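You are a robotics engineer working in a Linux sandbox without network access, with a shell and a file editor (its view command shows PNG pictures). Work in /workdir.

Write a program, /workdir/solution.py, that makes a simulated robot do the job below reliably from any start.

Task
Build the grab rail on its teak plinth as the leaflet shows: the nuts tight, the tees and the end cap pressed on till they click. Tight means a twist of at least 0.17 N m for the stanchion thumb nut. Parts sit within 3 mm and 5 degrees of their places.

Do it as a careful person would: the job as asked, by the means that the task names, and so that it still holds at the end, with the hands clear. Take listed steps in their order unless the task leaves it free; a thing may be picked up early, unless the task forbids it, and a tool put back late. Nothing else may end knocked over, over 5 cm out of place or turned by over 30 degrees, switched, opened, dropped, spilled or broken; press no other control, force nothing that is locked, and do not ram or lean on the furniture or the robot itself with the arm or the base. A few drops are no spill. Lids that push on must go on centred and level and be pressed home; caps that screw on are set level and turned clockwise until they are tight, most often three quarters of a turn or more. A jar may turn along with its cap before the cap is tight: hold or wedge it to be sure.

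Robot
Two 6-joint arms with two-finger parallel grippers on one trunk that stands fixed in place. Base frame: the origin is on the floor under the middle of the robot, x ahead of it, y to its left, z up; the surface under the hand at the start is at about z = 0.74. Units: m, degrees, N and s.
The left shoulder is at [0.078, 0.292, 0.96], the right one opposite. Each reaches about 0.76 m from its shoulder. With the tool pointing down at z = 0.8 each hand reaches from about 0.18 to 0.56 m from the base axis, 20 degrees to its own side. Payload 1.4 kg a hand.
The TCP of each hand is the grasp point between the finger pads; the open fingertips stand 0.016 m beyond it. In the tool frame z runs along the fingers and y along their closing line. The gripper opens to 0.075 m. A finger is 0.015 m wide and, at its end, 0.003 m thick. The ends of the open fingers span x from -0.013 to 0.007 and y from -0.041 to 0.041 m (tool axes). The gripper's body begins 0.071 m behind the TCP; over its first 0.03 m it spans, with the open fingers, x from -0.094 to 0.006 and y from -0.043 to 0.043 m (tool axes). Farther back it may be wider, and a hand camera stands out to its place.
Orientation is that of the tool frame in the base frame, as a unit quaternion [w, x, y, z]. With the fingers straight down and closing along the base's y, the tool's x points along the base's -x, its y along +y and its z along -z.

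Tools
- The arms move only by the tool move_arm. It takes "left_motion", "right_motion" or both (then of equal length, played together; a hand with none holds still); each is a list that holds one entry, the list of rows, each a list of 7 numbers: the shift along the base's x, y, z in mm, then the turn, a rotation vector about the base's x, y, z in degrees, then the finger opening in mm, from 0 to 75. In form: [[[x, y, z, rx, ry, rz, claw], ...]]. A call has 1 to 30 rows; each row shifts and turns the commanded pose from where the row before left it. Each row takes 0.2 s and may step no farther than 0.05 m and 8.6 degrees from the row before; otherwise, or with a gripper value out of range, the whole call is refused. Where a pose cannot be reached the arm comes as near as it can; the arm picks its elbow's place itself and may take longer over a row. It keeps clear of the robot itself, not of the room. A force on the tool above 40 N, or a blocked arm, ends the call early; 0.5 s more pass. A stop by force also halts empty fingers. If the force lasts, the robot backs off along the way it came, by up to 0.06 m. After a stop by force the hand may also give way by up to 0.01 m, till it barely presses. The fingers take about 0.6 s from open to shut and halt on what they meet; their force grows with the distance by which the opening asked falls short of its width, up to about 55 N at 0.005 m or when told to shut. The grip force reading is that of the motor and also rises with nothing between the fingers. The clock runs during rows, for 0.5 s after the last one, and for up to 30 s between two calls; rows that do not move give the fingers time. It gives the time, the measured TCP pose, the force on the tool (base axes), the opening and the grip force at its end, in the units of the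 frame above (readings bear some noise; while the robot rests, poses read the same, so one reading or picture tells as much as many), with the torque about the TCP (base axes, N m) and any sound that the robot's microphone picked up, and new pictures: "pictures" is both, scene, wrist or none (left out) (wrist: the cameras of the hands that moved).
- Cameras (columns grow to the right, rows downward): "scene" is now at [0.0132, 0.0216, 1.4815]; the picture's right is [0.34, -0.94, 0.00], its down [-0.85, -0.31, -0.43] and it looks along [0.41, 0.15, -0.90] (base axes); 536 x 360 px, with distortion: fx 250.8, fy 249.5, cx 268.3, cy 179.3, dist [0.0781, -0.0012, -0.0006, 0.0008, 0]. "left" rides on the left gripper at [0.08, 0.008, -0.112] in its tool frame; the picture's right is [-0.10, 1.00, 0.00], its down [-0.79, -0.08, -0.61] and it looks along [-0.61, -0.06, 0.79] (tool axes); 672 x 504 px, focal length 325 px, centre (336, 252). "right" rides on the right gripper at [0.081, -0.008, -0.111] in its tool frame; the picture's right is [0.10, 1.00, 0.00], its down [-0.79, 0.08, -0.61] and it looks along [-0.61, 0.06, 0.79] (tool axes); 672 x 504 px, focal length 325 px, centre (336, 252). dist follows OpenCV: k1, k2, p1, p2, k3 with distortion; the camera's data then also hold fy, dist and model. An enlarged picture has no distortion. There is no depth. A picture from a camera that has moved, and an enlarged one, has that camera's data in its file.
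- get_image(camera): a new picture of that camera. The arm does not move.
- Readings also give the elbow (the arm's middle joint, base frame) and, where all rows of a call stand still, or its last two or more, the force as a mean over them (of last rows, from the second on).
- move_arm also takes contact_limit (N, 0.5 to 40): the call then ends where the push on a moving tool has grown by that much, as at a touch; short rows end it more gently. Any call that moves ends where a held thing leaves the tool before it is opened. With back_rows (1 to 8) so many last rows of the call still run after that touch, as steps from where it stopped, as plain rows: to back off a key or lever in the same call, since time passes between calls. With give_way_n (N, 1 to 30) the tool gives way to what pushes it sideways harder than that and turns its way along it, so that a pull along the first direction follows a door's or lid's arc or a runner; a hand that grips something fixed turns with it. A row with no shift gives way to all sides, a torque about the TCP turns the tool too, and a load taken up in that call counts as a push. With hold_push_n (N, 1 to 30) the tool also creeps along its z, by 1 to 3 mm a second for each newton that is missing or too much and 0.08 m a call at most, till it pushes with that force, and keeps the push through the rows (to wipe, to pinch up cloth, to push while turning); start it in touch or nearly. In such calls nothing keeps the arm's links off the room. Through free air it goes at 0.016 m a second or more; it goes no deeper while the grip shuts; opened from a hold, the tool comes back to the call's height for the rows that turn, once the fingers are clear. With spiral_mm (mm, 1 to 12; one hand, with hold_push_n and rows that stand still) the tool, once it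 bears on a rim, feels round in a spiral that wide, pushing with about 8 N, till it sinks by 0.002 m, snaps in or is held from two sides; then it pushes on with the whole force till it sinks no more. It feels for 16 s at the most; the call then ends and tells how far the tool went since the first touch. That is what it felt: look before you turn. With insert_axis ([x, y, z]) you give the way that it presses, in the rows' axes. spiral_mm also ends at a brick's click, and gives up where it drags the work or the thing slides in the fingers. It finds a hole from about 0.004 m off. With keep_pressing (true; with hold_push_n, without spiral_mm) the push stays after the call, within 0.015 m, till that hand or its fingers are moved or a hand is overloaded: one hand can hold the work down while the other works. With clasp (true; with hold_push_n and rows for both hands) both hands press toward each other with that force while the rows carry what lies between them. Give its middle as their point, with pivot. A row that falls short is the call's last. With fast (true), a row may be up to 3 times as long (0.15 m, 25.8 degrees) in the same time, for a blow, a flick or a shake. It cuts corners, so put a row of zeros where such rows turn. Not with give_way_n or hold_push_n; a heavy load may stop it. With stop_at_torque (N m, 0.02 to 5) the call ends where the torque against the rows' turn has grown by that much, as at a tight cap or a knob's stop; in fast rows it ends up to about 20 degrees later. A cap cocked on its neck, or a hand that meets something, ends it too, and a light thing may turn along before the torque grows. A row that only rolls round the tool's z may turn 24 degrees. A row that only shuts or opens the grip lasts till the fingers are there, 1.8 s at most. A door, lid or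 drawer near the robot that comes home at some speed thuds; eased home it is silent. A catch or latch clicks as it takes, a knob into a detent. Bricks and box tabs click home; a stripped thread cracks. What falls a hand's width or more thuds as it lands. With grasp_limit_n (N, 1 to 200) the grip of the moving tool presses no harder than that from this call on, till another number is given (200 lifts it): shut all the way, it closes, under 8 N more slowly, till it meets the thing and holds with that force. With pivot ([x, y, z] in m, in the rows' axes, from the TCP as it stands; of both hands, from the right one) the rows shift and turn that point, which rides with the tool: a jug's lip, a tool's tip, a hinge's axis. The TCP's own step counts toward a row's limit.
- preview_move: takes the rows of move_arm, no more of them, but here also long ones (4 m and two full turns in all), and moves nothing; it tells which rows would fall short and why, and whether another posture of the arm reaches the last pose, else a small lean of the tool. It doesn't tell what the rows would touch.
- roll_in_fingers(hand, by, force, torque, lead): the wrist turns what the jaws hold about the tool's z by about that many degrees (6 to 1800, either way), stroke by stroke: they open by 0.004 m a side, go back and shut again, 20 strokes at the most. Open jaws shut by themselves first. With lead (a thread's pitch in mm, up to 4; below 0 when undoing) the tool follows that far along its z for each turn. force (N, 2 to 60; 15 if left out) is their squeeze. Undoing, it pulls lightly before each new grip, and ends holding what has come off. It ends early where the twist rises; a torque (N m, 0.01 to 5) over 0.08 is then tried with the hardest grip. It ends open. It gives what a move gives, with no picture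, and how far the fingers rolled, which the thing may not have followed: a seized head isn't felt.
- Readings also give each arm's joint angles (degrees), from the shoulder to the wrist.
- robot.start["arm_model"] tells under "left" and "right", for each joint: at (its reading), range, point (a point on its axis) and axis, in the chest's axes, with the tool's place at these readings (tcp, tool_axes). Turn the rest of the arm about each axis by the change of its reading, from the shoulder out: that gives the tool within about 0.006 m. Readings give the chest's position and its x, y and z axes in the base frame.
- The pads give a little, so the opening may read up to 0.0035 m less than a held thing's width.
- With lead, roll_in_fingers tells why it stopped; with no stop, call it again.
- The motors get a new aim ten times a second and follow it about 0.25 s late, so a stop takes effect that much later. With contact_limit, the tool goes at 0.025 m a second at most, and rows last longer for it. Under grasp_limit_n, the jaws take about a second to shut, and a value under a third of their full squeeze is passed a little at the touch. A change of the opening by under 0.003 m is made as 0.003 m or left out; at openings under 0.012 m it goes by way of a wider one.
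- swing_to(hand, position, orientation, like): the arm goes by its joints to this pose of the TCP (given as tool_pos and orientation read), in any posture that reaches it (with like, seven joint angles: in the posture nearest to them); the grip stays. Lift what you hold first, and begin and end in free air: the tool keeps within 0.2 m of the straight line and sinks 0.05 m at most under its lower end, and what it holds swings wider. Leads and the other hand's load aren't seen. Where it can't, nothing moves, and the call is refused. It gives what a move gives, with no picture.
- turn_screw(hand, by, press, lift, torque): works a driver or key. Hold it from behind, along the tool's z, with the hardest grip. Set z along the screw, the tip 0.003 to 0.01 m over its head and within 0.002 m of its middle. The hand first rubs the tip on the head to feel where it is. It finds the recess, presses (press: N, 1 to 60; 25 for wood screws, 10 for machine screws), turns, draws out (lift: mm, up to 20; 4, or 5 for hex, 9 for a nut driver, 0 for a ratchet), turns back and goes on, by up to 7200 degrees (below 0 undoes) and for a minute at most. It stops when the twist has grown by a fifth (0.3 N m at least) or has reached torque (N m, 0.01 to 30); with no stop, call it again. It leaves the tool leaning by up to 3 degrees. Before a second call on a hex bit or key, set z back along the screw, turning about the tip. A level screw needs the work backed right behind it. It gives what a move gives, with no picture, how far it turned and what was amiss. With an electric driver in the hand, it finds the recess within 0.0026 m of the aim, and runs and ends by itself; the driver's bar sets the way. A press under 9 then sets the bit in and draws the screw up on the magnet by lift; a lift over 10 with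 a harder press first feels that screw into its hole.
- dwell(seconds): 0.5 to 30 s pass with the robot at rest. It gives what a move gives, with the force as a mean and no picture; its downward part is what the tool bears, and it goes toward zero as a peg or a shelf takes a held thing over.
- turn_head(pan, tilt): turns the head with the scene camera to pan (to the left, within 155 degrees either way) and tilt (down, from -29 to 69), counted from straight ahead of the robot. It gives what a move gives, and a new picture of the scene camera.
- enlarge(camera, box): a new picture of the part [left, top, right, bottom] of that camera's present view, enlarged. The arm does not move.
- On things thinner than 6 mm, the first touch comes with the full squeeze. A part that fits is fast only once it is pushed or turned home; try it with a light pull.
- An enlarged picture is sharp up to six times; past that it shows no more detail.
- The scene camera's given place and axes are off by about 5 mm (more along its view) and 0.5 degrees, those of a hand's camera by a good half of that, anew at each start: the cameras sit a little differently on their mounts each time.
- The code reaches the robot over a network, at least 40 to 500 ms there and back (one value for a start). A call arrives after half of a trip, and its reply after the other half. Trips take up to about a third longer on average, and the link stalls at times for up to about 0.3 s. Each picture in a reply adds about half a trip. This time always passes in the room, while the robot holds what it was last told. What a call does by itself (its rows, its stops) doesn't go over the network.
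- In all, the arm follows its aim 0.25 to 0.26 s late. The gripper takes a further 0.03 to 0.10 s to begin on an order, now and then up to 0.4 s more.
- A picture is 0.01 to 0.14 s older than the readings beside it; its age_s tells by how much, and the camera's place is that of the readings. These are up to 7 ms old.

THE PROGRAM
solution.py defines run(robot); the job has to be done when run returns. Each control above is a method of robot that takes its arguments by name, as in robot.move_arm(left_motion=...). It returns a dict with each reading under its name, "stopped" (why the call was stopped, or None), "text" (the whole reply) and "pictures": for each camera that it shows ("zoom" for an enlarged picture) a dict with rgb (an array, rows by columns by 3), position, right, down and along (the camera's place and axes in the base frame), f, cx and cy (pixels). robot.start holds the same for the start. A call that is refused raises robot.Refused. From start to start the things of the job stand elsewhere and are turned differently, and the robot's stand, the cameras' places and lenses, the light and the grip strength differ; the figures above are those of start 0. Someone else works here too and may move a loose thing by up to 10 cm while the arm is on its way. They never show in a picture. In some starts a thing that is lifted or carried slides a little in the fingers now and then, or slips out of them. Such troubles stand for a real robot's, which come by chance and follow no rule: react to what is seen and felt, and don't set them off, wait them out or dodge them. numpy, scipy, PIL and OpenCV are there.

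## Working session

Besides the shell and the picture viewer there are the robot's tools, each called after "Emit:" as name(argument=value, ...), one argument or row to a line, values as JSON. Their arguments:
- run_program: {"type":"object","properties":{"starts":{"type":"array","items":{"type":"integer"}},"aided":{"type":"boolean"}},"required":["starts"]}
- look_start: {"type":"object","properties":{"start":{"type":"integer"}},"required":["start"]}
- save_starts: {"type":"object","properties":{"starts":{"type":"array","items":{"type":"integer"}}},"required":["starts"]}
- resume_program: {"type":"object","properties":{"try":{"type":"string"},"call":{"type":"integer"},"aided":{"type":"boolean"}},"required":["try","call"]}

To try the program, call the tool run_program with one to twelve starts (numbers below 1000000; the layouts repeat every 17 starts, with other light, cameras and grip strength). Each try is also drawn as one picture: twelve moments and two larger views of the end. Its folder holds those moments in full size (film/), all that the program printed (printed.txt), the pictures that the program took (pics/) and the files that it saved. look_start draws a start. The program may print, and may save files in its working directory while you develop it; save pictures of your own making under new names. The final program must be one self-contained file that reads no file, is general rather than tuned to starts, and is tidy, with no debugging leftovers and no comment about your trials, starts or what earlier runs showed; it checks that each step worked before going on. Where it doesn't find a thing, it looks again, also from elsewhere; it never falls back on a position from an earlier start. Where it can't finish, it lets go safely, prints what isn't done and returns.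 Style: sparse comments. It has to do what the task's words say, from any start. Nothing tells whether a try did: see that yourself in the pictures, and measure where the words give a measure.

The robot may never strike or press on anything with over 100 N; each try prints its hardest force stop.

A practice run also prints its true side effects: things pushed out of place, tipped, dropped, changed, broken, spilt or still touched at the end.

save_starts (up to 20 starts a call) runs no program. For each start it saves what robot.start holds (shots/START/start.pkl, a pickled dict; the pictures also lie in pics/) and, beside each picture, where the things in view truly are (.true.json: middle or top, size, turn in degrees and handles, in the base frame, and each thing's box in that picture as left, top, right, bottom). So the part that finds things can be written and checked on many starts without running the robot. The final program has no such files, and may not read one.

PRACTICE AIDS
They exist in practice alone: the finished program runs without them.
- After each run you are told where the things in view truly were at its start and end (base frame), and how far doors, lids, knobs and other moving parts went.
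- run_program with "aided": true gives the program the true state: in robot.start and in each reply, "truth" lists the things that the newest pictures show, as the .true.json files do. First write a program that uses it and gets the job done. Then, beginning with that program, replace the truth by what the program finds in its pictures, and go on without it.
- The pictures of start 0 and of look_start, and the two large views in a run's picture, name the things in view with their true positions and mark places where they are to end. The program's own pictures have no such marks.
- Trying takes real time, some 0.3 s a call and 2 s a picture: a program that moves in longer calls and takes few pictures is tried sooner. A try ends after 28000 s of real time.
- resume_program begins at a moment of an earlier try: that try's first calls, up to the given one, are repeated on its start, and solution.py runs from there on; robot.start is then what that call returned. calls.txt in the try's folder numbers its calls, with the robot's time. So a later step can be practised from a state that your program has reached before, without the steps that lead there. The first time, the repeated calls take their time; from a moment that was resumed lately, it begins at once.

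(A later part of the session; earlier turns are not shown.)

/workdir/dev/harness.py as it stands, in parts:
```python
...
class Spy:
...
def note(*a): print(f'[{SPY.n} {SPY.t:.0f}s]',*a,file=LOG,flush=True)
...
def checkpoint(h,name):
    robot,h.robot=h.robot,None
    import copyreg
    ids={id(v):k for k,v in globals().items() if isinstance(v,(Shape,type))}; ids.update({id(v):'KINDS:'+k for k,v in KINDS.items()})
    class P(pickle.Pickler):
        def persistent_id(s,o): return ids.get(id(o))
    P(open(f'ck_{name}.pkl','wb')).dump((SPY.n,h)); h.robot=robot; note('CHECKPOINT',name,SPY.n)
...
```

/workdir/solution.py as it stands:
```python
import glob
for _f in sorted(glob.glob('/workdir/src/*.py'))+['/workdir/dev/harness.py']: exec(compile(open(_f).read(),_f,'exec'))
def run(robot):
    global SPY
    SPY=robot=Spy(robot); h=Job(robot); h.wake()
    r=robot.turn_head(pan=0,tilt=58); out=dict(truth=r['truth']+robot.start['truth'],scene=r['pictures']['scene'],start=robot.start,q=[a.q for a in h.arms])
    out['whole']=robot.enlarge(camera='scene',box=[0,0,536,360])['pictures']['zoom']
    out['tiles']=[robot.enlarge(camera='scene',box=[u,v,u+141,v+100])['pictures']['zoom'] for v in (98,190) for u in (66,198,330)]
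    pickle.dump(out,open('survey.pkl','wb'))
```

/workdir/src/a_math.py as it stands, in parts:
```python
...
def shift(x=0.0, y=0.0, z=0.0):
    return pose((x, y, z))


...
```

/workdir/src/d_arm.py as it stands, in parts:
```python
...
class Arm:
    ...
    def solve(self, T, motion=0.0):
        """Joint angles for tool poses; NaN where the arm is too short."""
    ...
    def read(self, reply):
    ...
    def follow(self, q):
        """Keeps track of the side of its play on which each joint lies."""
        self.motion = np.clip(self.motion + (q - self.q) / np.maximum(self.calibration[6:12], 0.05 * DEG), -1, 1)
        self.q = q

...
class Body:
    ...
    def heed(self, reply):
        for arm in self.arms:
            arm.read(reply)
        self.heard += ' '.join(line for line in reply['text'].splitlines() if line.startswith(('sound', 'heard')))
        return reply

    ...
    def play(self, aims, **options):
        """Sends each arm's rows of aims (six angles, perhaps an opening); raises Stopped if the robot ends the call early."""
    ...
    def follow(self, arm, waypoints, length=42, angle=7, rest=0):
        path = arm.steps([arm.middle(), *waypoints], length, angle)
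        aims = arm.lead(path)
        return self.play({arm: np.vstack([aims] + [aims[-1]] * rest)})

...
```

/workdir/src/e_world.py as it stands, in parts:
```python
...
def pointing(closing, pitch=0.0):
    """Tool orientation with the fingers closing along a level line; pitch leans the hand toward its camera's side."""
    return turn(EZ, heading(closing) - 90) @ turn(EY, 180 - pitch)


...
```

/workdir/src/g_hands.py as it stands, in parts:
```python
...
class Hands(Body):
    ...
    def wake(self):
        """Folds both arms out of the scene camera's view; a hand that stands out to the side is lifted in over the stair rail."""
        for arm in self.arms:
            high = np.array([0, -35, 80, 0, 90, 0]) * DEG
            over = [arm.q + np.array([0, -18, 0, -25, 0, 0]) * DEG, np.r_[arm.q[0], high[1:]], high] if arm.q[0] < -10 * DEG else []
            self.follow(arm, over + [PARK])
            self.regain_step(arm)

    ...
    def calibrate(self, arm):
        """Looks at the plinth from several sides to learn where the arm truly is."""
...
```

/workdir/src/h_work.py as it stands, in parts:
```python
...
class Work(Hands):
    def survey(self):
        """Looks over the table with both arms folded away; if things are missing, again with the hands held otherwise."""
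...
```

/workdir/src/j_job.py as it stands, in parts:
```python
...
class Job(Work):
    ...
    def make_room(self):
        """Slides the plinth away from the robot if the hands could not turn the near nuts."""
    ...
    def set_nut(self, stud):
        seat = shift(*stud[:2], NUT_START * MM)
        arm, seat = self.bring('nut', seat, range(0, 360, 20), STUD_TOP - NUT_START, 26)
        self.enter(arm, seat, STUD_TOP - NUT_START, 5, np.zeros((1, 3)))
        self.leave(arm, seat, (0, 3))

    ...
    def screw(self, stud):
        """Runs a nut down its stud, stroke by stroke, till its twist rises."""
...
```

```bash
cd /workdir && cat src/f_survey.py; cat dev/v.py dev/lay.py mont.py
```

```text
# ---------------------------------------------------------------- seeing with the head

AREA = np.array([[0.14, -0.53], [0.92, 0.55]])
# For each sort: how many there are, its colour, the width of its stoutest part (mm) and the least area that shows (mm2).
LOOKS = {'pad': (2, 'dark', 33, 1500), 'stanchion': (2, 'grey', 23, 1800), 'tube': (1, 'grey', 13, 2600), 'grip': (1, 'warm', 23, 2000),
         'nut': (4, 'gold', 11, 150), 'tee': (2, 'grey', 13, 600), 'cap': (1, 'dark', 17, 400)}


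def disc(size):
    return cv2.getStructuringElement(cv2.MORPH_ELLIPSE, (size, size))


def blobs(mask, close, open_, least):
    """The patches of a mask as lists of pixels, largest first."""
    mask = cv2.morphologyEx(mask.astype(np.uint8), cv2.MORPH_CLOSE, disc(close))
    _, labels, stats, _ = cv2.connectedComponentsWithStats(cv2.morphologyEx(mask, cv2.MORPH_OPEN, disc(open_)))
    return [np.nonzero(labels == k) for k in 1 + np.argsort(-stats[1:, 4]) if stats[k, 4] >= least]


def scene_tiles(robot, pan):
    """Enlarged pictures of the table, matched in exposure."""
    whole = View(robot.turn_head(pan=pan, tilt=58)['pictures']['scene'])
    views = []
    for x, y in itertools.product(zip((0.13, 0.44), (0.45, 0.93)), zip((-0.54, -0.19, 0.18), (-0.17, 0.20, 0.56))):
        uv = np.clip(whole.project(apply(inv(whole.pose), list(itertools.product(x, y, [TABLE])))), 0, whole.size)
        views.append(View(robot.enlarge(camera='scene', box=[*map(int, uv.min(0)), *map(math.ceil, uv.max(0))])['pictures']['zoom']))
    return whole, views


class Survey:
    """Finds the table, the things on it and what else is in the way, in pictures of the scene camera."""

    def __init__(self, whole, views, world):
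        for view in views:
            uv = np.stack(np.meshgrid(np.arange(0, view.size[0], 8), np.arange(0, view.size[1], 8)), -1)
            view.rgb *= np.median((whole.sample((uv - view.centre) / view.f * whole.f + whole.centre) + 3) / (view.sample(uv) + 3), (0, 1))
        self.true_up(views)
        self.top = top = overhead(views, *AREA, TABLE + 10 * MM)
        self.eye, self.things = top.pose[:3, 3], []
        self.hidden = [(ROBOT_PLATE, FLAT, 3 * MM)] + [(shape, T, 5 * MM) for arm in world.arms for shape, T, _ in world.arm_shapes(arm, arm.q, arm.claw)]
        self.open = top.valid.copy()
        for shape, T, _ in self.hidden:
            self.open &= ~self.cover(shape, T, 4 if shape is ROBOT_PLATE else 8)
        self.sort_colours()
        self.corner = self.find_corner()
        x, y = np.moveaxis(top.places[..., :2] - self.corner, -1, 0)
        self.open &= (x > -12 * MM) & (y < 12 * MM) & (x < 0.69)
        self.find_plinth(world.mounted())
        self.find_leaflet()
        self.find_parts('tube')
        self.find_parts('grip')
        self.find_rest()
        for name in ('pad', 'stanchion', 'nut', 'tee', 'cap'):
            self.find_parts(name)
        self.clutter = [self.prism(blob) for blob in blobs(self.open & ~self.colour['table'] & (x > 12 * MM) & (y < -12 * MM), 9, 13, 500)]

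    @staticmethod
    def true_up(views):
        """Turns the camera so that the dark plate of the robot itself shows where it is."""
        front, half, height = ROBOT_PLATE.high
        top = overhead(views, (front - 0.025, -half - 0.025), (front + 0.02, half + 0.025), height)
        grey = np.log(cv2.GaussianBlur(top.rgb, (0, 0), 1).mean(-1) + 20)
        ahead = np.median([np.diff(np.median(band, 0))[5:].argmax() + 5.5 - 25 for band in np.array_split(grey[130:-130], 9)])
        sides = [np.diff(np.median(strip[:45, 3:12], 1)).argmin() + 0.5 - 25 for strip in (grey, grey[::-1])]
        eye, edge = top.pose[:3, 3], np.array([front, 0, height])
        seen = edge + np.array([ahead, (sides[1] - sides[0]) / 2 if abs(sum(sides)) < 12 else 0, 0]) * MM - eye
        for view in views:
            view.pose[:3, :3] = rot(np.cross(seen, edge - eye) / norm(seen) ** 2) @ view.pose[:3, :3]

    def cover(self, shape, T, grow=3):
        """The pixels that a shape covers, grown by so many."""
        mask = np.zeros(self.top.valid.shape, np.uint8)
        for solid in shape.solids:
            uv = self.top.project(apply(inv(self.top.pose) @ T, solid.points))
            hull = cv2.convexHull(np.clip(uv, -5000, 5000).round().astype(np.int32))
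            cv2.fillConvexPoly(mask, hull, 1)
            cv2.polylines(mask, [hull], True, 1, 2 * grow + 1)
        return mask > 0

    def sort_colours(self):
        """Colours are judged against that of the green table top."""
        red, green, blue = np.moveaxis(np.log(cv2.GaussianBlur(self.top.rgb, (0, 0), 1.2) + 8), -1, 0)
        tint = np.stack([red - green, blue - green, green])
        pallor = (tint[0] + np.maximum(tint[1], np.median(tint[1]) - 0.15))
        low, high = np.percentile(pallor[self.open], (6, 22))
        u, v, w = tint - np.median(tint[:, self.open & (pallor > low) & (pallor < high)], 1)[:, None, None]
        grey = (u + v > 0.11) & (u > 0.03) & (u < 0.27) & (v > -0.02) & (v < 0.24)
        gold = (v < -0.2 - 0.6 * u) & (u > 0.05)
        gold |= (cv2.dilate(cv2.erode(np.uint8(gold), disc(3)), disc(41)) > 0) & (u > 0.05) & (u < 0.25) & (v < 0.12) & (w > 0.1)
        self.colour = dict(table=np.hypot(u, v) < 0.075, grey=grey, dark=grey & (w < -0.5), white=grey & (w > -0.1), gold=gold,
                           warm=(u > 0.35) & ~gold, wood=(u > 0.23) & ~gold)

    def find_corner(self):
        """The table's near left corner; where the robot hides the near edge, the far one tells."""
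        table = cv2.erode(np.uint8(self.colour['table'] & self.open), disc(5))
        if table.sum() < 50000:
            raise Missing('the table is not to be seen')
        near, far = self.on_level((0, np.flatnonzero(table.sum(0) > 120)[[0, -1]]), TABLE)[:, 0] + (3 * MM, 2 * MM)
        left = self.on_level((np.flatnonzero(table.sum(1) > 120)[:1], 0), TABLE)[0, 1] + 2 * MM
        return np.array([near if near > 0.205 or far > 0.9 else far - 0.715, left])

    def on_level(self, pixels, height):
        rays = self.top.places[pixels] - self.eye
        return self.eye + rays * (height - self.eye[2]) / rays[:, 2:]

    def match(self, name, poses, reach, parts=()):
        """The best of these poses of a thing, slid and fitted to the picture, with the share of its outline that shows."""
        shape = NUT.plain if name == 'nut' else KINDS[name].shape
        blockers = self.hidden + [(thing.shape, thing.pose, -0.5 * MM) for thing in self.things]
        fits = []
        for _, T in slide(self.top, shape, poses, reach, blockers)[:3]:
            frame = level_frame(T, shape)
            fit = Fit(self.top, frame, [(other, inv(frame) @ T @ seat) for other, seat in [(shape, FLAT), *parts]],
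                      spread(4, 0.01, 0.01, 6), (5, 3, 2, 1.5), blockers)
            fits.append((fit.share, fit.pose @ inv(frame) @ T))
        return max(fits, key=lambda item: item[0])

    def keep(self, name, T):
        self.things.append(Thing(name, T))
        self.open &= ~self.cover(KINDS[name].shape, T, 7 if name == 'leaflet' else 3)

    def find_plinth(self, mounted):
        patches = blobs(self.colour['warm'] & self.open, 7, 45, 4000)
        for patch in sorted(patches, key=lambda patch: patch[1].mean())[:2]:
            middle = self.on_level(patch, TABLE + PLINTH_TOP * MM).mean(0)
            share, T = self.match('plinth', [pose((*middle[:2], TABLE)) @ turn(EZ, a) for a in range(-40, 41, 2)], 55 * MM,
                                  [(thing.shape, thing.seat) for thing in mounted])
            if share > 0.5:
                self.keep('plinth', T)
                for thing in mounted:
                    self.keep(thing.name, T @ thing.seat)
                    self.things[-1].seat = thing.seat
                # Things may also lie on the plinth.
                free = self.cover(Shape([Solid(box((-68, 68), (-136, 136), (22, 23)))]), T, 0) & (~self.colour['wood'] | self.colour['gold'])
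                for shape, seat in [(Shape(PLINTH.solids[1:]), FLAT), (ROBOT_PLATE, inv(T))] + [(thing.shape, thing.seat) for thing in mounted]:
                    free &= ~self.cover(shape, T @ seat, 4)
                self.open |= free
                return
        raise Missing('the plinth is not to be seen')

    def find_leaflet(self):
        for patch in blobs(self.colour['white'] & self.open, 25, 31, 20000)[:1]:
            P = self.on_level(patch, TABLE)
            corner = P[np.argmin(P[:, 0] - 0.6 * P[:, 1])]
            share, T = self.match('leaflet', [pose(corner) @ turn(EZ, a) @ shift(0.096, -0.21) for a in np.arange(-21, 22, 1.5)], 30 * MM)
            if share > 0.4:
                self.keep('leaflet', T)

    def find_rest(self):
        wood = self.colour['wood'] & self.open
        for thing in self.things:
            if thing.name in ('tube', 'grip') and thing.pose[2, 3] > TABLE + 20 * MM and thing.seat is None:
                wood |= self.cover(thing.shape, thing.pose)
        for patch in blobs(wood, 21, 45, 5000)[:1]:
            share, T = self.match('rest', [pose(self.on_level(patch, TABLE).mean(0)) @ turn(EZ, a) for a in range(-40, 41, 2)], 35 * MM)
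            if share > 0.35:
                self.keep('rest', T)

    def support(self, name, patch):
        """The height of what a thing lies on: the plinth, the wooden rest or the table."""
        x, y, _ = np.abs(apply(inv(self.things[0].pose), self.on_level(patch, TABLE + 30 * MM).mean(0)))
        if x < 72 * MM and y < 140 * MM:
            return TABLE + PLINTH_TOP * MM
        beside = np.zeros(self.open.shape, np.uint8)
        beside[patch] = 1
        beside = (cv2.dilate(beside, disc(25)) > beside) & self.open
        if name in ('tube', 'grip') and self.colour['wood'][beside].mean() > 0.2:
            return TABLE + (11.5 if name == 'tube' else 13) * MM
        return TABLE

    def find_parts(self, name):
        kind, (count, colour, width, least) = KINDS[name], LOOKS[name]
        for _ in range(2):
            found = []
            if sum(thing.name == name for thing in self.things) < count:
                for patch in blobs(self.colour[colour] & self.open, 9 if colour == 'grey' else 5, width, least)[:10]:
                    found += self.try_patch(kind, patch)
            if found: note('   part', name, sorted(round(f[0], 2) for f in found)[::-1])
            found = [T for score, T in sorted(found, key=lambda item: -item[0]) if score > 0.25]
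            for T in found:
                same = [thing for thing in self.things if thing.name == name]
                if len(same) < count and all(norm(thing.middle - apply(T, kind.shape.middle)) > 22 * MM for thing in same):
                    self.keep(name, T)
            if not found:
                break

    def try_patch(self, kind, patch):
        """Scores and poses of a thing that may account for a patch, one for each way it can lie."""
        shape, P = kind.shape, self.on_level(patch, TABLE + 15 * MM)
        extent = np.linalg.norm(P - P.mean(0), axis=1).max()
        if not 0.4 * shape.radius < extent < 2.5 * shape.radius + 40 * MM or P[:, 1].mean() < self.corner[1] - 0.9:
            return []
        floor, step, found = self.support(kind.name, patch), min(12, 4 * MM / shape.radius / DEG), []
        mask, lengthwise = self.colour[LOOKS[kind.name][1]] & self.open, np.linalg.svd(P - P.mean(0), full_matrices=False)[2][0]
        for rest, period in kind.rests:
            middle = apply(rest, shape.middle)
            place = self.on_level(patch, floor + middle[2]).mean(0) - middle[2] * EZ
            poses = [pose(place) @ turn(EZ, a) @ shift(*-middle[:2]) @ rest for a in np.arange(0, period + 1e-6, step)]
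            poses = [T for T in poses if kind.name != 'tube' or abs(T[:3, 1] @ lengthwise) > 0.98]
            share, T = self.match(kind.name, poses, min(60 * MM, 8 * MM + max(0.35 * shape.radius, extent - 0.6 * shape.radius)))
            inside = self.cover(shape, T, 0) & ~self.cover(ROBOT_PLATE, FLAT)
            filled = (mask[inside].sum() + (~self.colour['table'] & self.open)[inside].sum()) / (2 * inside.sum() + 1)
            found.append((share * filled * (1 - mask[self.cover(shape, T, 7) & ~self.cover(shape, T, 2)].mean()) ** 2, T))
        return found

    def prism(self, patch):
        """An unknown thing as an obstacle; one that is large and white is taken for a tall card."""
        P = self.on_level(patch, TABLE + 15 * MM)[:, :2]
        hull = cv2.convexHull(P.astype(np.float32))[:, 0]
        tall = self.colour['white'][patch].sum() > 5000 and P[:, 0].max() > self.corner[0] + 0.45
        return Shape([Solid([(*point, TABLE + z) for point in cv2.approxPolyDP(hull, 2 * MM, True)[:, 0] for z in (0, 0.27 if tall else 0.04)])])
import sys,pickle,json,glob,time
for _f in sorted(glob.glob('/workdir/src/*.py')): exec(compile(open(_f).read(),_f,'exec'))
from PIL import Image
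np.set_printoptions(precision=2,suppress=True,linewidth=220)
def draw(fit,s=1,im=None):
    v=fit.view
    if im is None: im=cv2.resize(v.rgb.astype(np.uint8),None,fx=s,fy=s,interpolation=cv2.INTER_CUBIC)
    uv=v.project(apply(fit.seen,fit.points)); e=fit.errors(fit.x)
    for p,nn,ee,ww in zip(uv,fit.normals,e,fit.weight):
        a=(p+.5)*s-.5; ok=ww>.3 and abs(ee)<2*fit.scale
        cv2.circle(im,tuple((a*16).astype(int)),16,(0,255,0) if ok else (255,0,255),-1,cv2.LINE_AA,4)
    return im
def sheet(ims,cols,out='/workdir/pics/m.png',scale=1):
    h=max(i.shape[0] for i in ims);w=max(i.shape[1] for i in ims);rows=(len(ims)+cols-1)//cols
    W=np.zeros((h*rows,w*cols,3),np.uint8)
    for i,im in enumerate(ims): W[i//cols*h:i//cols*h+im.shape[0],i%cols*w:i%cols*w+im.shape[1]]=im
    if scale!=1: W=cv2.resize(W,None,fx=scale,fy=scale,interpolation=cv2.INTER_AREA)
    Image.fromarray(W).save(out)
def plot(series,w=300,h=220,lines=True,title=''):
    im=np.full((h,w,3),255,np.uint8); S=[(np.arange(len(s)),np.asarray(s)) if not isinstance(s,tuple) else s for s in series]
    X=np.concatenate([s[0] for s in S]);Y=np.concatenate([s[1] for s in S]);x0,x1,y0,y1=X.min(),X.max()+1e-9,Y.min(),Y.max()+1e-9
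    f=lambda x,y:(int(35+(x-x0)/(x1-x0)*(w-42)),int(h-15-(y-y0)/(y1-y0)*(h-25)))
    for y in np.linspace(y0,y1,5): cv2.line(im,f(x0,y),f(x1,y),(225,)*3);cv2.putText(im,'%.2f'%y,(0,f(x0,y)[1]+3),0,.33,(0,0,0))
    for x in np.linspace(x0,x1,4): cv2.putText(im,'%.2f'%x,(min(f(x,y0)[0]-10,w-32),h-3),0,.33,(0,0,0))
    for (xs,ys),c in zip(S,[(0,0,0),(0,0,255),(255,0,0),(0,160,0),(200,0,200),(200,140,0)]):
        P=[f(x,y) for x,y in zip(xs,ys)]
        for p in P: cv2.circle(im,p,2,c,-1)
        if lines: cv2.polylines(im,[np.array(P)],False,c)
    cv2.putText(im,title,(40,12),0,.4,(0,0,0)); return im
import json,glob,numpy as np
def things(s):
    out={}
    for f in glob.glob(f'/workdir/shots/{s}/pics/*.true.json'):
        for t in json.load(open(f))['things']: out[(t['name'],tuple(t['centre']))]=t
    return list(out.values())
if __name__=='__main__':
  for s in range(17):
    T=things(s); o=f'{s:2d} '
    for n,k in (('teak plinth','P'),('stanchion pad','pad'),('rail stanchion','st'),('stanchion thumb nut','n'),('tee fitting','tee'),('rail end cap','cap'),('grab rail tube','tube'),('leather grip','gr')):
        o+=k+':'+' '.join(f"({t['centre'][0]*1000:.0f},{t['centre'][1]*1000:.0f}"+(f",{t['yaw']:.0f})" if k in('P','pad','st','tee','tube') else ')') for t in sorted(T,key=lambda t:-t['centre'][1]) if t['name']==n)+' '
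    print(o)
import sys,glob
from PIL import Image, ImageDraw
def mont(fs,out,cols=2,scale=1.0):
    ims=[Image.open(f).convert('RGB') for f in fs]
    w=max(i.width for i in ims);h=max(i.height for i in ims)
    rows=(len(ims)+cols-1)//cols
    W=Image.new('RGB',(w*cols,h*rows))
    for i,im in enumerate(ims):
        W.paste(im,((i%cols)*w,(i//cols)*h))
        ImageDraw.Draw(W).text(((i%cols)*w+3,(i//cols)*h+3),fs[i].split('/')[-1],fill=(255,0,0))
    if scale!=1: W=W.resize((int(W.width*scale),int(W.height*scale)),Image.LANCZOS)
    W.save(out)
if __name__=='__main__':
    mont(sys.argv[4:],sys.argv[1],int(sys.argv[2]),float(sys.argv[3]))
```

```bash
cd /workdir && cat > dev/p6.py <<'EOF'
import glob,traceback
for _f in sorted(glob.glob('/workdir/src/*.py'))+['/workdir/dev/harness.py']: exec(compile(open(_f).read(),_f,'exec'))
def run(robot):
    global SPY
    SPY=robot=Spy(robot); h=Job(robot)
    h.wake(); h.survey()
    for a in h.arms: h.calibrate(a)
    checkpoint(h,'cal')
    h.make_room(); checkpoint(h,'room')
    for name in('pad','stanchion'):
        for side in SIDES: h.lay(name,side)
    checkpoint(h,'st')
    for k,stud in enumerate(box((50,-50),(100,-100),(0,))[[0,2,1,3]]):
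        h.set_nut(stud); checkpoint(h,f'n{k}'); h.screw(stud)
    checkpoint(h,'nuts')
EOF
cp dev/p6.py solution.py; python3 dev/lay.py | cut -c1-330
```

```text
 0 P:(344,137,-93) pad:(316,318,-91) (305,-68,-83) st:(326,389,-98) (320,-181,-92) n:(369,476) (510,339) (447,-77) (423,-134) tee:(457,417,96) (520,-40,25) cap:(501,-187) tube:(478,151,174) gr:(535,136) 
 1 P:(355,25,-90) pad:(345,222,-91) (324,-204,-103) st:(341,292,-84) (338,-282,-93) n:(445,344) (653,214) (548,-124) (565,-311) tee:(570,338,41) (445,-162,-105) cap:(442,-264) tube:(475,27,176) gr:(532,15) 
 2 P:(254,108,-84) pad:(236,355,94) (228,-99,-79) st:(284,441,-65) (295,-171,-86) n:(421,395) (450,341) (419,-63) (504,-123) tee:(400,464,129) (461,-212,-176) cap:(333,-82) tube:(385,115,-179) gr:(443,108) 
 3 P:(331,89,-96) pad:(335,288,-86) (351,-129,-90) st:(407,361,83) (311,-215,86) n:(515,288) (454,288) (488,-105) (465,-162) tee:(551,231,-167) cap:(554,-75) tube:(472,70,-179) gr:(531,62) 
 4 P:(239,114,-100) pad:(245,312,-84) (240,-85,-93) st:(273,411,-117) (211,-161,-78) n:(397,345) (452,284) (471,-64) (436,-181) tee:(527,395,-28) (365,-103,-113) cap:(486,-157) tube:(398,153,178) gr:(456,143) 
 5 P:(416,147,-92) pad:(372,343,-85) (394,-58,-96) st:(418,409,-92) (362,-162,-108) n:(600,457) (609,-67) (584,-238) tee:(535,419,106) (504,-145,104) cap:(621,-1) tube:(536,205,-177) gr:(595,199) 
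 6 P:(287,66,-84) pad:(280,275,-90) (305,-129,-92) st:(297,379,-148) (266,-196,-84) n:(478,359) (479,296) (460,-160) (545,-257) tee:(401,329,171) (474,-68,102) cap:(496,-233) tube:(423,127,176) gr:(481,115) 
 7 P:(429,27,-97) pad:(453,221,-91) (528,-174,-98) st:(410,319,124) (438,-248,-89) n:(646,255) (596,245) (759,-186) (458,-302) tee:(531,332,-27) (584,-270,-152) cap:(654,-191) tube:(564,37,179) gr:(622,28) 
 8 P:(319,79,-90) pad:(328,295,-71) (274,-116,-94) st:(446,351,-7) (277,-188,-96) n:(531,299) (509,221) (468,-172) (456,-225) tee:(365,404,2) (382,-117,-25) cap:(404,-222) tube:(433,83,-180) gr:(491,75) 
 9 P:(258,73,-91) pad:(235,267,-79) (282,-112,-84) st:(206,356,-106) (216,-185,-99) n:(538,361) (439,263) (552,-173) (434,-187) tee:(356,292,107) (329,-199,80) cap:(445,-80) tube:(383,83,-180) gr:(441,75) 
10 P:(394,134,-91) pad:(392,329,-88) (425,-58,-103) st:(369,390,-92) (377,-137,-95) n:(399,448) (501,381) (586,-173) (424,-196) tee:(644,377,-53) (526,-175,11) cap:(597,-99) tube:(541,150,-178) gr:(599,144) 
11 P:(217,118,-87) pad:(224,321,-95) (208,-88,-91) st:(231,411,-93) (225,-175,71) n:(482,410) (442,314) (443,-139) (334,-142) tee:(410,430,44) (392,-48,-93) cap:(447,-25) tube:(358,163,-172) gr:(416,163) 
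12 P:(381,47,-89) pad:(392,231,-89) (371,-190,-103) st:(406,345,93) (399,-283,-95) n:(358,284) (657,214) (610,-88) (582,-220) tee:(541,269,-113) (511,-206,-67) cap:(623,-168) tube:(514,79,174) gr:(571,64) 
13 P:(236,94,-90) pad:(230,275,-90) (216,-140,-87) st:(237,364,55) (260,-207,-96) n:(362,340) (489,292) (477,-48) (473,-155) tee:(401,415,-49) (345,-135,-128) cap:(526,-185) tube:(362,155,-171) gr:(420,156) 
14 P:(353,140,-89) pad:(336,335,-96) (364,-69,-86) st:(465,403,-176) (316,-180,-86) n:(306,406) (565,274) (573,-41) (461,-137) tee:(551,406,129) (471,-195,90) cap:(511,-34) tube:(487,145,179) gr:(545,136) 
15 P:(410,135,94) pad:(422,320,-92) (368,-63,-102) st:(471,407,-109) (350,-143,-90) n:(360,471) (617,-115) (468,-186) tee:(682,329,32) (487,-101,-60) cap:(563,-51) tube:(541,141,178) gr:(599,131) 
16 P:(323,-28,-87) pad:(371,158,-89) (320,-232,-90) st:(335,242,119) (310,-314,-65) n:(505,-209) (624,-325) tee:(445,294,-80) (443,-321,-171) cap:(420,-209) tube:(462,-26,172) gr:(518,-42) 
```

Emit:
run_program(
  starts=[11,1],
  aided=true,
)

```text
start 11: the program crashed; ended at 838 s after 471 calls; force stops 0; side effects: none; picture: runs/030_start11/film.png
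truly, at the start (base frame, m): teak plinth middle [0.217, 0.118, 0.763], turned -87.0 degrees; stanchion pad middle [0.224, 0.321, 0.744], turned -95.0 degrees; rail stanchion middle [0.231, 0.411, 0.773], turned -93.0 degrees; stanchion pad middle [0.208, -0.088, 0.744], turned -91.0 degrees; rail stanchion middle [0.225, -0.175, 0.773], turned 71.0 degrees; leather grip middle [0.416, 0.163, 0.769], turned -172.0 degrees; grab rail tube middle [0.358, 0.163, 0.764], turned -172.0 degrees; tee fitting middle [0.41, 0.43, 0.755], turned 44.0 degrees; tee fitting middle [0.392, -0.048, 0.765], turned -93.0 degrees; stanchion thumb nut middle [0.482, 0.41, 0.747], turned -22.0 degrees; stanchion thumb nut middle [0.442, 0.314, 0.747], turned 79.0 degrees; stanchion thumb nut middle [0.443, -0.139, 0.747], turned -167.0 degrees; stanchion thumb nut middle [0.334, -0.142, 0.747], turned -82.0 degrees; rail end cap middle [0.447, -0.025, 0.753], turned 141.0 degrees; tube rest middle [0.388, 0.159, 0.755], turned -82.0 degrees; blue vinyl bolster middle [0.275, -0.318, 0.759], turned 0.0 degrees
truly, at the end (base frame, m): teak plinth middle [0.289, 0.116, 0.763], turned -88.0 degrees; stanchion pad middle [0.286, 0.215, 0.767], turned -88.0 degrees; rail stanchion middle [0.286, 0.216, 0.804], turned -88.0 degrees; stanchion pad middle [0.292, 0.016, 0.767], turned -88.0 degrees; rail stanchion middle [0.292, 0.017, 0.804], turned 92.0 degrees; leather grip middle [0.437, 0.157, 0.768], turned -178.0 degrees; grab rail tube middle [0.378, 0.164, 0.764], turned -178.0 degrees; tee fitting middle [0.41, 0.43, 0.755], turned 44.0 degrees; tee fitting middle [0.392, -0.048, 0.765], turned -93.0 degrees; stanchion thumb nut middle [0.336, 0.218, 0.782], turned -73.0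 degrees; stanchion thumb nut middle [0.237, 0.215, 0.782], turned -15.0 degrees; stanchion thumb nut middle [0.443, -0.139, 0.747], turned -167.0 degrees; stanchion thumb nut middle [0.342, 0.018, 0.782], turned -74.0 degrees; rail end cap middle [0.447, -0.025, 0.753], turned 141.0 degrees; white vinyl pleat middle [0.36, -0.318, 0.756], turned 0.0 degrees; blue vinyl bolster middle [0.275, -0.318, 0.759], turned 0.0 degrees
Traceback (most recent call last):
  File "solution.py", line 14, in run
    h.set_nut(stud); checkpoint(h,f'n{k}'); h.screw(stud)
    ~~~~~~~~~^^^^^^
  File "/workdir/src/j_job.py", line 81, in set_nut
    arm, seat = self.bring('nut', seat, range(0, 360, 20), STUD_TOP - NUT_START, 26)
                ~~~~~~~~~~^^^^^^^^^^^^^^^^^^^^^^^^^^^^^^^^^^^^^^^^^^^^^^^^^^^^^^^^^^
  File "/workdir/src/h_work.py", line 109, in bring
    move = self.fetch(thing, final, (world.plinth.pose @ seat)[:3, 3])
  File "/workdir/src/h_work.py", line 75, in fetch
    self.pick(move.arm, thing, move.grasp)
    ~~~~~~~~~^^^^^^^^^^^^^^^^^^^^^^^^^^^^^
  File "/workdir/src/g_hands.py", line 203, in pick
    raise Failed(f'the fingers do not get round the {thing.name}')
<run_path>.Failed: the fingers do not get round the nut

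start 1: the program crashed; ended at 151 s after 84 calls; force stops 0; side effects: none; picture: runs/030_start1/film.png
truly, at the start (base frame, m): teak plinth middle [0.355, 0.025, 0.763], turned -90.0 degrees; stanchion pad middle [0.345, 0.222, 0.744], turned -91.0 degrees; rail stanchion middle [0.341, 0.292, 0.773], turned -84.0 degrees; stanchion pad middle [0.324, -0.204, 0.744], turned -103.0 degrees; rail stanchion middle [0.338, -0.282, 0.773], turned -93.0 degrees; leather grip middle [0.532, 0.015, 0.769], turned 176.0 degrees; grab rail tube middle [0.475, 0.027, 0.764], turned 176.0 degrees; tee fitting middle [0.57, 0.338, 0.755], turned 41.0 degrees; tee fitting middle [0.445, -0.162, 0.755], turned -105.0 degrees; stanchion thumb nut middle [0.445, 0.344, 0.747], turned -58.0 degrees; stanchion thumb nut middle [0.653, 0.214, 0.747], turned -174.0 degrees; stanchion thumb nut middle [0.565, -0.311, 0.747], turned 158.0 degrees; stanchion thumb nut middle [0.548, -0.124, 0.747], turned -65.0 degrees; rail end cap middle [0.442, -0.264, 0.753], turned 65.0 degrees; tube rest middle [0.504, 0.017, 0.755], turned -94.0 degrees; teal vinyl pleat middle [0.29, -0.418, 0.756], turned 0.0 degrees
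truly, at the end (base frame, m): teak plinth middle [0.355, 0.025, 0.763], turned -90.0 degrees; stanchion pad middle [0.354, 0.124, 0.767], turned -90.0 degrees; rail stanchion middle [0.401, 0.28, 0.773], turned -84.0 degrees; stanchion pad middle [0.354, -0.075, 0.767], turned -90.0 degrees; rail stanchion middle [0.338, -0.282, 0.773], turned -93.0 degrees; leather grip middle [0.532, 0.015, 0.769], turned 176.0 degrees; grab rail tube middle [0.475, 0.027, 0.764], turned 176.0 degrees; tee fitting middle [0.57, 0.338, 0.755], turned 41.0 degrees; tee fitting middle [0.445, -0.162, 0.755], turned -105.0 degrees; stanchion thumb nut middle [0.445, 0.344, 0.747], turned -58.0 degrees; stanchion thumb nut middle [0.653, 0.214, 0.747], turned -174.0 degrees; stanchion thumb nut middle [0.565, -0.311, 0.747], turned 158.0 degrees; stanchion thumb nut middle [0.548, -0.124, 0.747], turned -65.0 degrees; rail end cap middle [0.442, -0.264, 0.753], turned 65.0 degrees; tube rest middle [0.504, 0.017, 0.755], turned -94.0 degrees; blue vinyl bolster middle [0.375, -0.418, 0.759], turned 0.0 degrees
Traceback (most recent call last):
  File "solution.py", line 11, in run
    for side in SIDES: h.lay(name,side)
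                       ~~~~~^^^^^^^^^^^
  File "/workdir/src/j_job.py", line 74, in lay
    arm, seat = self.bring(name, shift(0, side * 100 * MM, height * MM), (0, 180), drop, 21)
                ~~~~~~~~~~^^^^^^^^^^^^^^^^^^^^^^^^^^^^^^^^^^^^^^^^^^^^^^^^^^^^^^^^^^^^^^^^^^
  File "/workdir/src/h_work.py", line 109, in bring
    move = self.fetch(thing, final, (world.plinth.pose @ seat)[:3, 3])
  File "/workdir/src/h_work.py", line 73, in fetch
    if self.approach(move.arm, thing, move.grasp):
       ~~~~~~~~~~~~~^^^^^^^^^^^^^^^^^^^^^^^^^^^^^
  File "/workdir/src/g_hands.py", line 178, in approach
    raise Missing(f'the {thing.name} is not where it was')
<run_path>.Missing: the stanchion is not where it was
```

```bash
cd /workdir; grep -v "   " runs/030_start11/notes.txt | cut -c1-200 | awk '!/stroke/ || NR%4==0' | head -120; tail -22 runs/030_start11/notes.txt | cut -c1-200
```

```text
[11 10s] survey [('plinth', 218, 120, 766), ('leaflet', 640, 159, 872), ('tube', 358, 165, 763), ('grip', 417, 165, 769), ('rest', 390, 162, 756), ('pad', 208, -86, 744), ('pad', 225, 324, 744), ('sta
[28 50s] CHECKPOINT cal 28
[38 70s] studs [5.3, 5.3]
[59 98s] survey [('plinth', 290, 118, 766), ('leaflet', 640, 159, 873), ('tube', 379, 166, 763), ('grip', 438, 159, 769), ('rest', 419, 159, 756), ('pad', 208, -86, 744), ('pad', 225, 324, 744), ('sta
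[59 98s] CHECKPOINT room 59
[66 117s] pick pad [-1.2  0.3  0.6] [ 0.6 -0.4  1.4]
[73 125s] line_up 0 [-1.  -1.  25.9 -1.  -1.1 24.7] [-0.1 -0.7  0. ]
[75 127s] line_up 1 [-0.1 -1.4 28.1 -0.1 -1.3 28.9] [-0.1  0.5 -0.1]
[77 129s] line_up 2 [ 0.4  1.2 27.4  0.4  1.4 27.1] [ 0.2 -0.1 -0.1]
[79 131s] line_up 3 [ 0.7 -0.3 27.2  0.7 -0.3 27.4] [-0.1  0.1  0. ]
[81 133s] ENTRY pad 23 13.2 [-0.2 -0.2  0.5]
[90 146s] pick pad [-0.2 -2.  -0.3] [1.8 0.  1. ]
[97 154s] line_up 0 [ 1.3 -0.4 27.1  1.3 -0.7 26.9] [-0.3 -0.1  0.2]
[99 156s] line_up 1 [-1.9  0.2 24.9 -1.9  0.2 24. ] [-0.2 -0.5  0. ]
[101 158s] line_up 2 [-1.4  1.5 28.3 -1.4  1.3 28.4] [-0.1  0.1  0.1]
[105 163s] ENTRY pad 23 13.8 [-2.4  1.4  1. ]
[109 168s] LEFT pad [-1.4 -0.1  1.7 -0.2  0.7  0.2]
[117 183s] pick stanchion [-1.3 -0.9 -1.4] [ 0.  -0.4  0.9]
[124 190s] line_up 0 [-3.5 -1.  16.9 -3.5 -0.8 16.1] [ 0.1 -0.5 -0.1]
[126 192s] line_up 1 [ 0.6  0.6 18.6  0.6  0.3 18.4] [-0.1 -0.1  0.2]
[128 195s] ENTRY stanchion 15 4.9 [ 1.6 -0.1 -0.5]
[132 199s] LEFT stanchion [ 0.1 -0.1 -0.6 -0.4  0.  -0. ]
[138 213s] pick stanchion [-2.6 -1.9  2. ] [ 0.7 -0.3  1.6]
[146 222s] line_up 0 [-0.8  0.5 14.2 -0.9  2.  13.9] [-0.  -0.2 -0.9]
[148 224s] line_up 1 [-1.2 -0.3 19.1 -1.2 -2.2 18.1] [ 0.5 -0.6  1.1]
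[150 227s] line_up 2 [-0.5 -0.9 16.8 -0.5 -0.6 17. ] [ 0.2  0.1 -0.2]
[152 229s] ENTRY stanchion 15 10.0 [-0.4 -0.5 -0.8]
[156 233s] CHECKPOINT st 156
[165 252s] pick nut [ 0.5 -1.8 -0.2] [0.1 0.2 1.5]
[172 260s] line_up 0 [-3.1 -0.7 10. ] [-0.3 -0.7  0.1]
[174 262s] line_up 1 [0.7 0.3 8.3] [-0.1 -0.1 -0.2]
[176 265s] ENTRY nut 5.0 -2.0 [-0.1  0.4  3.9]
[179 268s] LEFT nut [ 0.2  0.4 -0.4 -0.1 -0.1 -0. ]
[179 268s] CHECKPOINT n0 179
[179 268s] window left 0 54 -84
[186 284s] stroke 0 132 tq 0.07 w 23.8 [-0.4  1.3  1.1] None ('48.0', 162.0)
[194 311s] stroke 4 659 tq 0.07 w 23.8 [ 0.2  0.8 -0.9] None ('46.0', -29.0)
[203 338s] stroke 8 1186 tq 0.05 w 23.4 [-0.8  0.  -0.8] None ('44.0', 140.0)
[212 365s] stroke 12 1714 tq 0.09 w 23.8 [-1.5 -0.3  0.4] None ('43.0', -52.0)
[217 382s] REPLY move_arm stopped in row 11 (left hand): the torque grew by the amount asked; the commanded pose is now the measured one
[220 387s] stroke 15 2088 tq -0.08 w 23.4 [-0.7  1.3 -0.7] stopped in row 11 (left hand): the torque grew by the amount asked; the commanded pose is now the measured one ('42.0', -73.0)
[223 389s] nut seat [49.7 99.7 36.5]
[228 397s] pick nut [-1.  -0.7  0.1] [0.9 0.2 1.7]
[235 406s] line_up 0 [-2.6  1.2  7.5] [ 0.1 -0.7  0.1]
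[237 409s] line_up 1 [-0.8  0.2 10.2] [ 0.3  0.2 -0.3]
[239 411s] ENTRY nut 5.0 0.1 [-0.9  1.1  6. ]
[242 414s] CHECKPOINT n1 242
[242 414s] window left 0 -72 -108
[249 426s] stroke 0 30 tq 0.10 w 23.4 [0.4 0.4 1.5] None ('48.0', -37.0)
[257 439s] stroke 4 148 tq 0.07 w 23.4 [-0.9  0.3 -1.5] None ('47.0', 179.0)
[268 457s] stroke 9 297 tq 0.09 w 23.4 [0.5 0.7 0.4] None ('47.0', 0.0)
[277 472s] stroke 13 415 tq 0.09 w 23.8 [-0.3 -0.3  0.3] None ('47.0', -143.0)
[285 485s] stroke 17 534 tq 0.08 w 23.8 [ 1.5 -0.7  0.1] None ('46.0', 76.0)
[296 502s] stroke 22 682 tq 0.11 w 23.8 [ 0.9 -0.4 -0.9] None ('46.0', -103.0)
[305 517s] stroke 26 800 tq 0.09 w 23.4 [1.2 1.2 0.9] None ('45.0', 113.0)
[314 530s] stroke 30 918 tq 0.05 w 23.4 [-0.5  0.3  0.2] None ('45.0', -31.0)
[322 544s] stroke 34 1035 tq 0.07 w 23.8 [ 1.3  0.  -0. ] None ('44.0', -173.0)
[331 559s] stroke 38 1153 tq 0.10 w 23.8 [0.3 0.5 0.6] None ('44.0', 44.0)
[340 573s] stroke 42 1271 tq 0.05 w 23.8 [-1.8 -0.1  0.3] None ('44.0', -99.0)
[350 590s] stroke 47 1418 tq 0.04 w 23.4 [ 0.7 -0.6  0.2] None ('43.0', 82.0)
[361 608s] stroke 52 1565 tq 0.06 w 23.4 [ 0.8 -0.2  0.6] None ('43.0', -96.0)
[372 625s] stroke 57 1711 tq 0.05 w 23.4 [ 0.2  0.4 -0.1] None ('42.0', 86.0)
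[380 638s] REPLY move_arm stopped in row 4 (left hand): the torque grew by the amount asked; the commanded pose is now the measured one
[386 644s] nut seat [-49.8 100.4  33.7]
[398 668s] pick nut [-1.5  2.6  1. ] [ 1.2 -0.5  1.7]
[405 675s] line_up 0 [1.6 0.2 7.1] [ 0.6 -0.6 -0.2]
[407 677s] line_up 1 [-1.2 -0.5  5.7] [ 0.6 -0.6 -0. ]
[409 679s] line_up 2 [-0.  -0.4 11.4] [-0.3  0.4 -0.1]
[413 688s] WIGGLE 1.8 [-4.7 -2.8  2.7]
[416 691s] CHECKPOINT n2 416
[416 691s] window left 0 30 -108
[429 729s] stroke 2 395 tq 0.08 w 23.8 [-0.3 -0.1 -1.7] None ('47.0', -111.0)
[438 756s] stroke 6 920 tq 0.09 w 23.4 [ 0.3 -0.2 -0.1] None ('45.0', 59.0)
[446 783s] stroke 10 1445 tq 0.08 w 23.8 [ 1.2 -0.3 -0.7] None ('44.0', -131.0)
[455 810s] stroke 14 1971 tq 0.09 w 23.8 [-0.1  0.4  1.4] None ('42.0', 38.0)
[456 813s] REPLY move_arm stopped in row 12 (left hand): the torque grew by the amount asked; the commanded pose is now the measured one
[471 838s] pick nut [-4.7 -0.4 -2.6] [-3.5 -2.3  1.6]
[438 756s] stroke 6 920 tq 0.09 w 23.4 [ 0.3 -0.2 -0.1] None ('45.0', 59.0)
[440 763s] stroke 7 1052 tq 0.07 w 23.8 [ 0.5  0.3 -0.5] None ('45.0', -79.0)
[442 769s] stroke 8 1183 tq 0.08 w 23.4 [ 0.3 -0.3 -0.1] None ('44.0', 144.0)
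[444 776s] stroke 9 1314 tq 0.10 w 23.4 [-1.4  0.2  0.3] None ('44.0', 6.0)
[446 783s] stroke 10 1445 tq 0.08 w 23.8 [ 1.2 -0.3 -0.7] None ('44.0', -131.0)
[448 790s] stroke 11 1577 tq 0.09 w 23.4 [0.3 0.2 0.5] None ('43.0', 90.0)
[449 790s]    fit plinth share 0.70 n 388 [0.9 0.2 0.3] [-0.3 -0.   0.1]
[451 796s] stroke 12 1708 tq 0.08 w 23.8 [ 0.1 -0.2 -0.5] None ('43.0', -48.0)
[453 803s] stroke 13 1839 tq 0.08 w 23.4 [0.6 0.6 0.6] None ('43.0', 176.0)
[455 810s] stroke 14 1971 tq 0.09 w 23.8 [-0.1  0.4  1.4] None ('42.0', 38.0)
[456 813s] REPLY move_arm stopped in row 12 (left hand): the torque grew by the amount asked; the commanded pose is now the measured one
[459 819s] stroke 15 2088 tq -0.14 w 23.4 [ 0.1 -0.4  0.4] stopped in row 12 (left hand): the torque grew by the amount asked; the commanded pose is now the measured one ('42.0', -74.0)
[462 821s]    fit plinth share 0.71 n 413 [0.4 0.5 0.2] [-0.3  0.2  0.1]
[462 821s]    fit nut share 0.72 n 51 [ 0.  -0.  -0.5] [ 0.1  0.  -0. ]
[462 821s]    fit nut share 0.70 n 49 [-0.5 -0.2 -2.5] [0. 0. 0.]
[462 821s] nut seat [  50.  -100.    34.7]
[465 829s]    fit share 0.81 n 52 [ 0.1 -0.2  0.2] [-0.  0. -0.]
[467 832s]    fit share 0.89 n 66 [ 0.  -0.2  1.1] [ 0. -0.  0.]
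[468 834s]    home [-2.4  0.3 -0.8]
[469 836s]    home [-0.  -0.4  1. ]
[470 836s]    fit share 0.89 n 65 [ 0.7 -0.2  0.5] [ 0. -0.  0.]
[471 838s] pick nut [-4.7 -0.4 -2.6] [-3.5 -2.3  1.6]
```

```bash
cd /workdir && grep -E "home|pick|line_up" runs/030_start11/notes.txt runs/030_start1/notes.txt | cut -d: -f2- | cut -c1-110; ls runs/030_start11/pics | tail -4; tail -5 runs/030_start11/calls.txt | cut -c1-400
```

```text
[31 57s]    home [-1.3 -0.5 -0.8]
[35 66s]    home [-0.7 -0.4  0. ]
[64 114s]    home [-1.5  0.2 -0.2]
[65 116s]    home [ 1.  -0.4  0.4]
[66 117s] pick pad [-1.2  0.3  0.6] [ 0.6 -0.4  1.4]
[73 125s] line_up 0 [-1.  -1.  25.9 -1.  -1.1 24.7] [-0.1 -0.7  0. ]
[75 127s] line_up 1 [-0.1 -1.4 28.1 -0.1 -1.3 28.9] [-0.1  0.5 -0.1]
[77 129s] line_up 2 [ 0.4  1.2 27.4  0.4  1.4 27.1] [ 0.2 -0.1 -0.1]
[79 131s] line_up 3 [ 0.7 -0.3 27.2  0.7 -0.3 27.4] [-0.1  0.1  0. ]
[90 146s] pick pad [-0.2 -2.  -0.3] [1.8 0.  1. ]
[97 154s] line_up 0 [ 1.3 -0.4 27.1  1.3 -0.7 26.9] [-0.3 -0.1  0.2]
[99 156s] line_up 1 [-1.9  0.2 24.9 -1.9  0.2 24. ] [-0.2 -0.5  0. ]
[101 158s] line_up 2 [-1.4  1.5 28.3 -1.4  1.3 28.4] [-0.1  0.1  0.1]
[103 160s] line_up 3 [ 0.2 -0.6 28.   0.2 -0.2 28.4] [ 0.   0.2 -0.2]
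[114 177s]    home [-0.3  1.1 -0.7]
[115 179s]    home [ 0.6 -1.2  1.7]
[116 180s]    home [ 0.7  0.1 -0.1]
[117 183s] pick stanchion [-1.3 -0.9 -1.4] [ 0.  -0.4  0.9]
[124 190s] line_up 0 [-3.5 -1.  16.9 -3.5 -0.8 16.1] [ 0.1 -0.5 -0.1]
[126 192s] line_up 1 [ 0.6  0.6 18.6  0.6  0.3 18.4] [-0.1 -0.1  0.2]
[138 213s] pick stanchion [-2.6 -1.9  2. ] [ 0.7 -0.3  1.6]
[146 222s] line_up 0 [-0.8  0.5 14.2 -0.9  2.  13.9] [-0.  -0.2 -0.9]
[148 224s] line_up 1 [-1.2 -0.3 19.1 -1.2 -2.2 18.1] [ 0.5 -0.6  1.1]
[150 227s] line_up 2 [-0.5 -0.9 16.8 -0.5 -0.6 17. ] [ 0.2  0.1 -0.2]
[162 246s]    home [ 0.5  0.3 -1.2]
[163 248s]    home [-1.8  1.6  1.7]
[164 250s]    home [ 0.7 -0.3 -0.1]
[165 252s] pick nut [ 0.5 -1.8 -0.2] [0.1 0.2 1.5]
[172 260s] line_up 0 [-3.1 -0.7 10. ] [-0.3 -0.7  0.1]
[174 262s] line_up 1 [0.7 0.3 8.3] [-0.1 -0.1 -0.2]
[182 274s]    home [-1.9 -0.9 -0.4]
[183 276s]    home [0.8 0.9 0.6]
[228 397s] pick nut [-1.  -0.7  0.1] [0.9 0.2 1.7]
[235 406s] line_up 0 [-2.6  1.2  7.5] [ 0.1 -0.7  0.1]
[237 409s] line_up 1 [-0.8  0.2 10.2] [ 0.3  0.2 -0.3]
[245 419s]    home [-1.9  2.4 -0.3]
[246 421s]    home [ 1.1 -0.3  0.2]
[392 658s]    home [0.9 0.3 2.3]
[393 660s]    home [-2.8 -1.2 -1.8]
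[394 662s]    home [1.6 1.4 1.2]
[396 664s]    home [-0.2 -1.  -0.4]
[397 666s]    home [-0.  -1.2 -0.4]
[398 668s] pick nut [-1.5  2.6  1. ] [ 1.2 -0.5  1.7]
[405 675s] line_up 0 [1.6 0.2 7.1] [ 0.6 -0.6 -0.2]
[407 677s] line_up 1 [-1.2 -0.5  5.7] [ 0.6 -0.6 -0. ]
[409 679s] line_up 2 [-0.  -0.4 11.4] [-0.3  0.4 -0.1]
[420 703s]    home [ 0.   1.4 -1.9]
[421 705s]    home [-1.4 -0.1 -2. ]
[422 707s]    home [0.1 0.  3.2]
[468 834s]    home [-2.4  0.3 -0.8]
[469 836s]    home [-0.  -0.4  1. ]
[471 838s] pick nut [-4.7 -0.4 -2.6] [-3.5 -2.3  1.6]
[40 80s]    home [ 0.7 -1.2 -0.1]
[41 82s]    home [0.5 0.3 1.1]
[42 84s] pick pad [ 0.9 -0.7 -0.3] [-0.2  0.   4.2]
[49 92s] line_up 0 [-1.9  0.7 25.3 -1.9  1.  25.1] [-0.1 -0.1 -0.2]
[51 95s] line_up 1 [ 0.3 -0.7 27.8  0.3 -0.6 27.4] [ 0.1 -0.3 -0. ]
[65 120s]    home [-0.1 -0.8  0.5]
[66 122s] pick pad [0.1 1.1 0.4] [ 0.8 -0.6  3.4]
[73 131s] line_up 0 [-1.4 -0.2 26.3 -1.4 -0.2 26. ] [ 0.1 -0.2  0. ]
[75 134s] line_up 1 [-0.2 -0.4 26.6 -0.2 -1.  26.5] [-0.1 -0.1  0.3]
518_right.json
518_right.png
521_right.json
521_right.png
467 832.5 s get_image
468 834.5 s move_arm
469 836.4 s move_arm
470 836.5 s get_image
471 838.3 s move_arm
```

```bash
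cd /workdir && cat > solution.py <<'EOF'
import glob,traceback
for _f in sorted(glob.glob('/workdir/src/*.py'))+['/workdir/dev/harness.py']: exec(compile(open(_f).read(),_f,'exec'))
def run(robot):
    global SPY
    np.set_printoptions(precision=2,suppress=True,linewidth=200)
    SPY=robot=Spy(robot); h=Job(robot)
    h.wake(); arm=h.left
    q0=arm.solve(shift(.36,.2,.95)@pointing(EY,0)); h.follow(arm,[q0],rest=2)
    rng=np.random.default_rng(0); log=[]
    sides=np.array([1,1,-1,1,-1,1])
    for run in (.3,.8,2.):
      for prof in ([0,0],[.6,.25,0,0],[.85,.7,.55,.4,.25,.1,0,0]):
        E=[]
        for k in range(6):
            q=q0+rng.normal(size=6)*.15*DEG
            aim=q+sides*DEAD_BAND; back=q-sides*(run*DEG+DEAD_BAND)
            rows=np.vstack([back,back,aim-np.outer(prof,sides*run*DEG)])
            h.play({arm:rows}); E.append((arm.q-q)/DEG*sides); log.append((run,prof,E[-1]))
        note(run,len(prof),np.mean(E,0),np.std(E,0))
    pickle.dump(log,open('log.pkl','wb'))
    # slow creep: small steps, one call each
    for k in range(25):
        h.play({arm:(arm.aim+sides*.06*DEG)[None]}); note('creep',(arm.q-q)/DEG*sides,(arm.aim-arm.q)/DEG*sides)
    for k in range(5):
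        h.heed(robot.dwell(seconds=1)); note('dwell',(arm.q-q)/DEG*sides)
EOF
```

```text
(no output)
```

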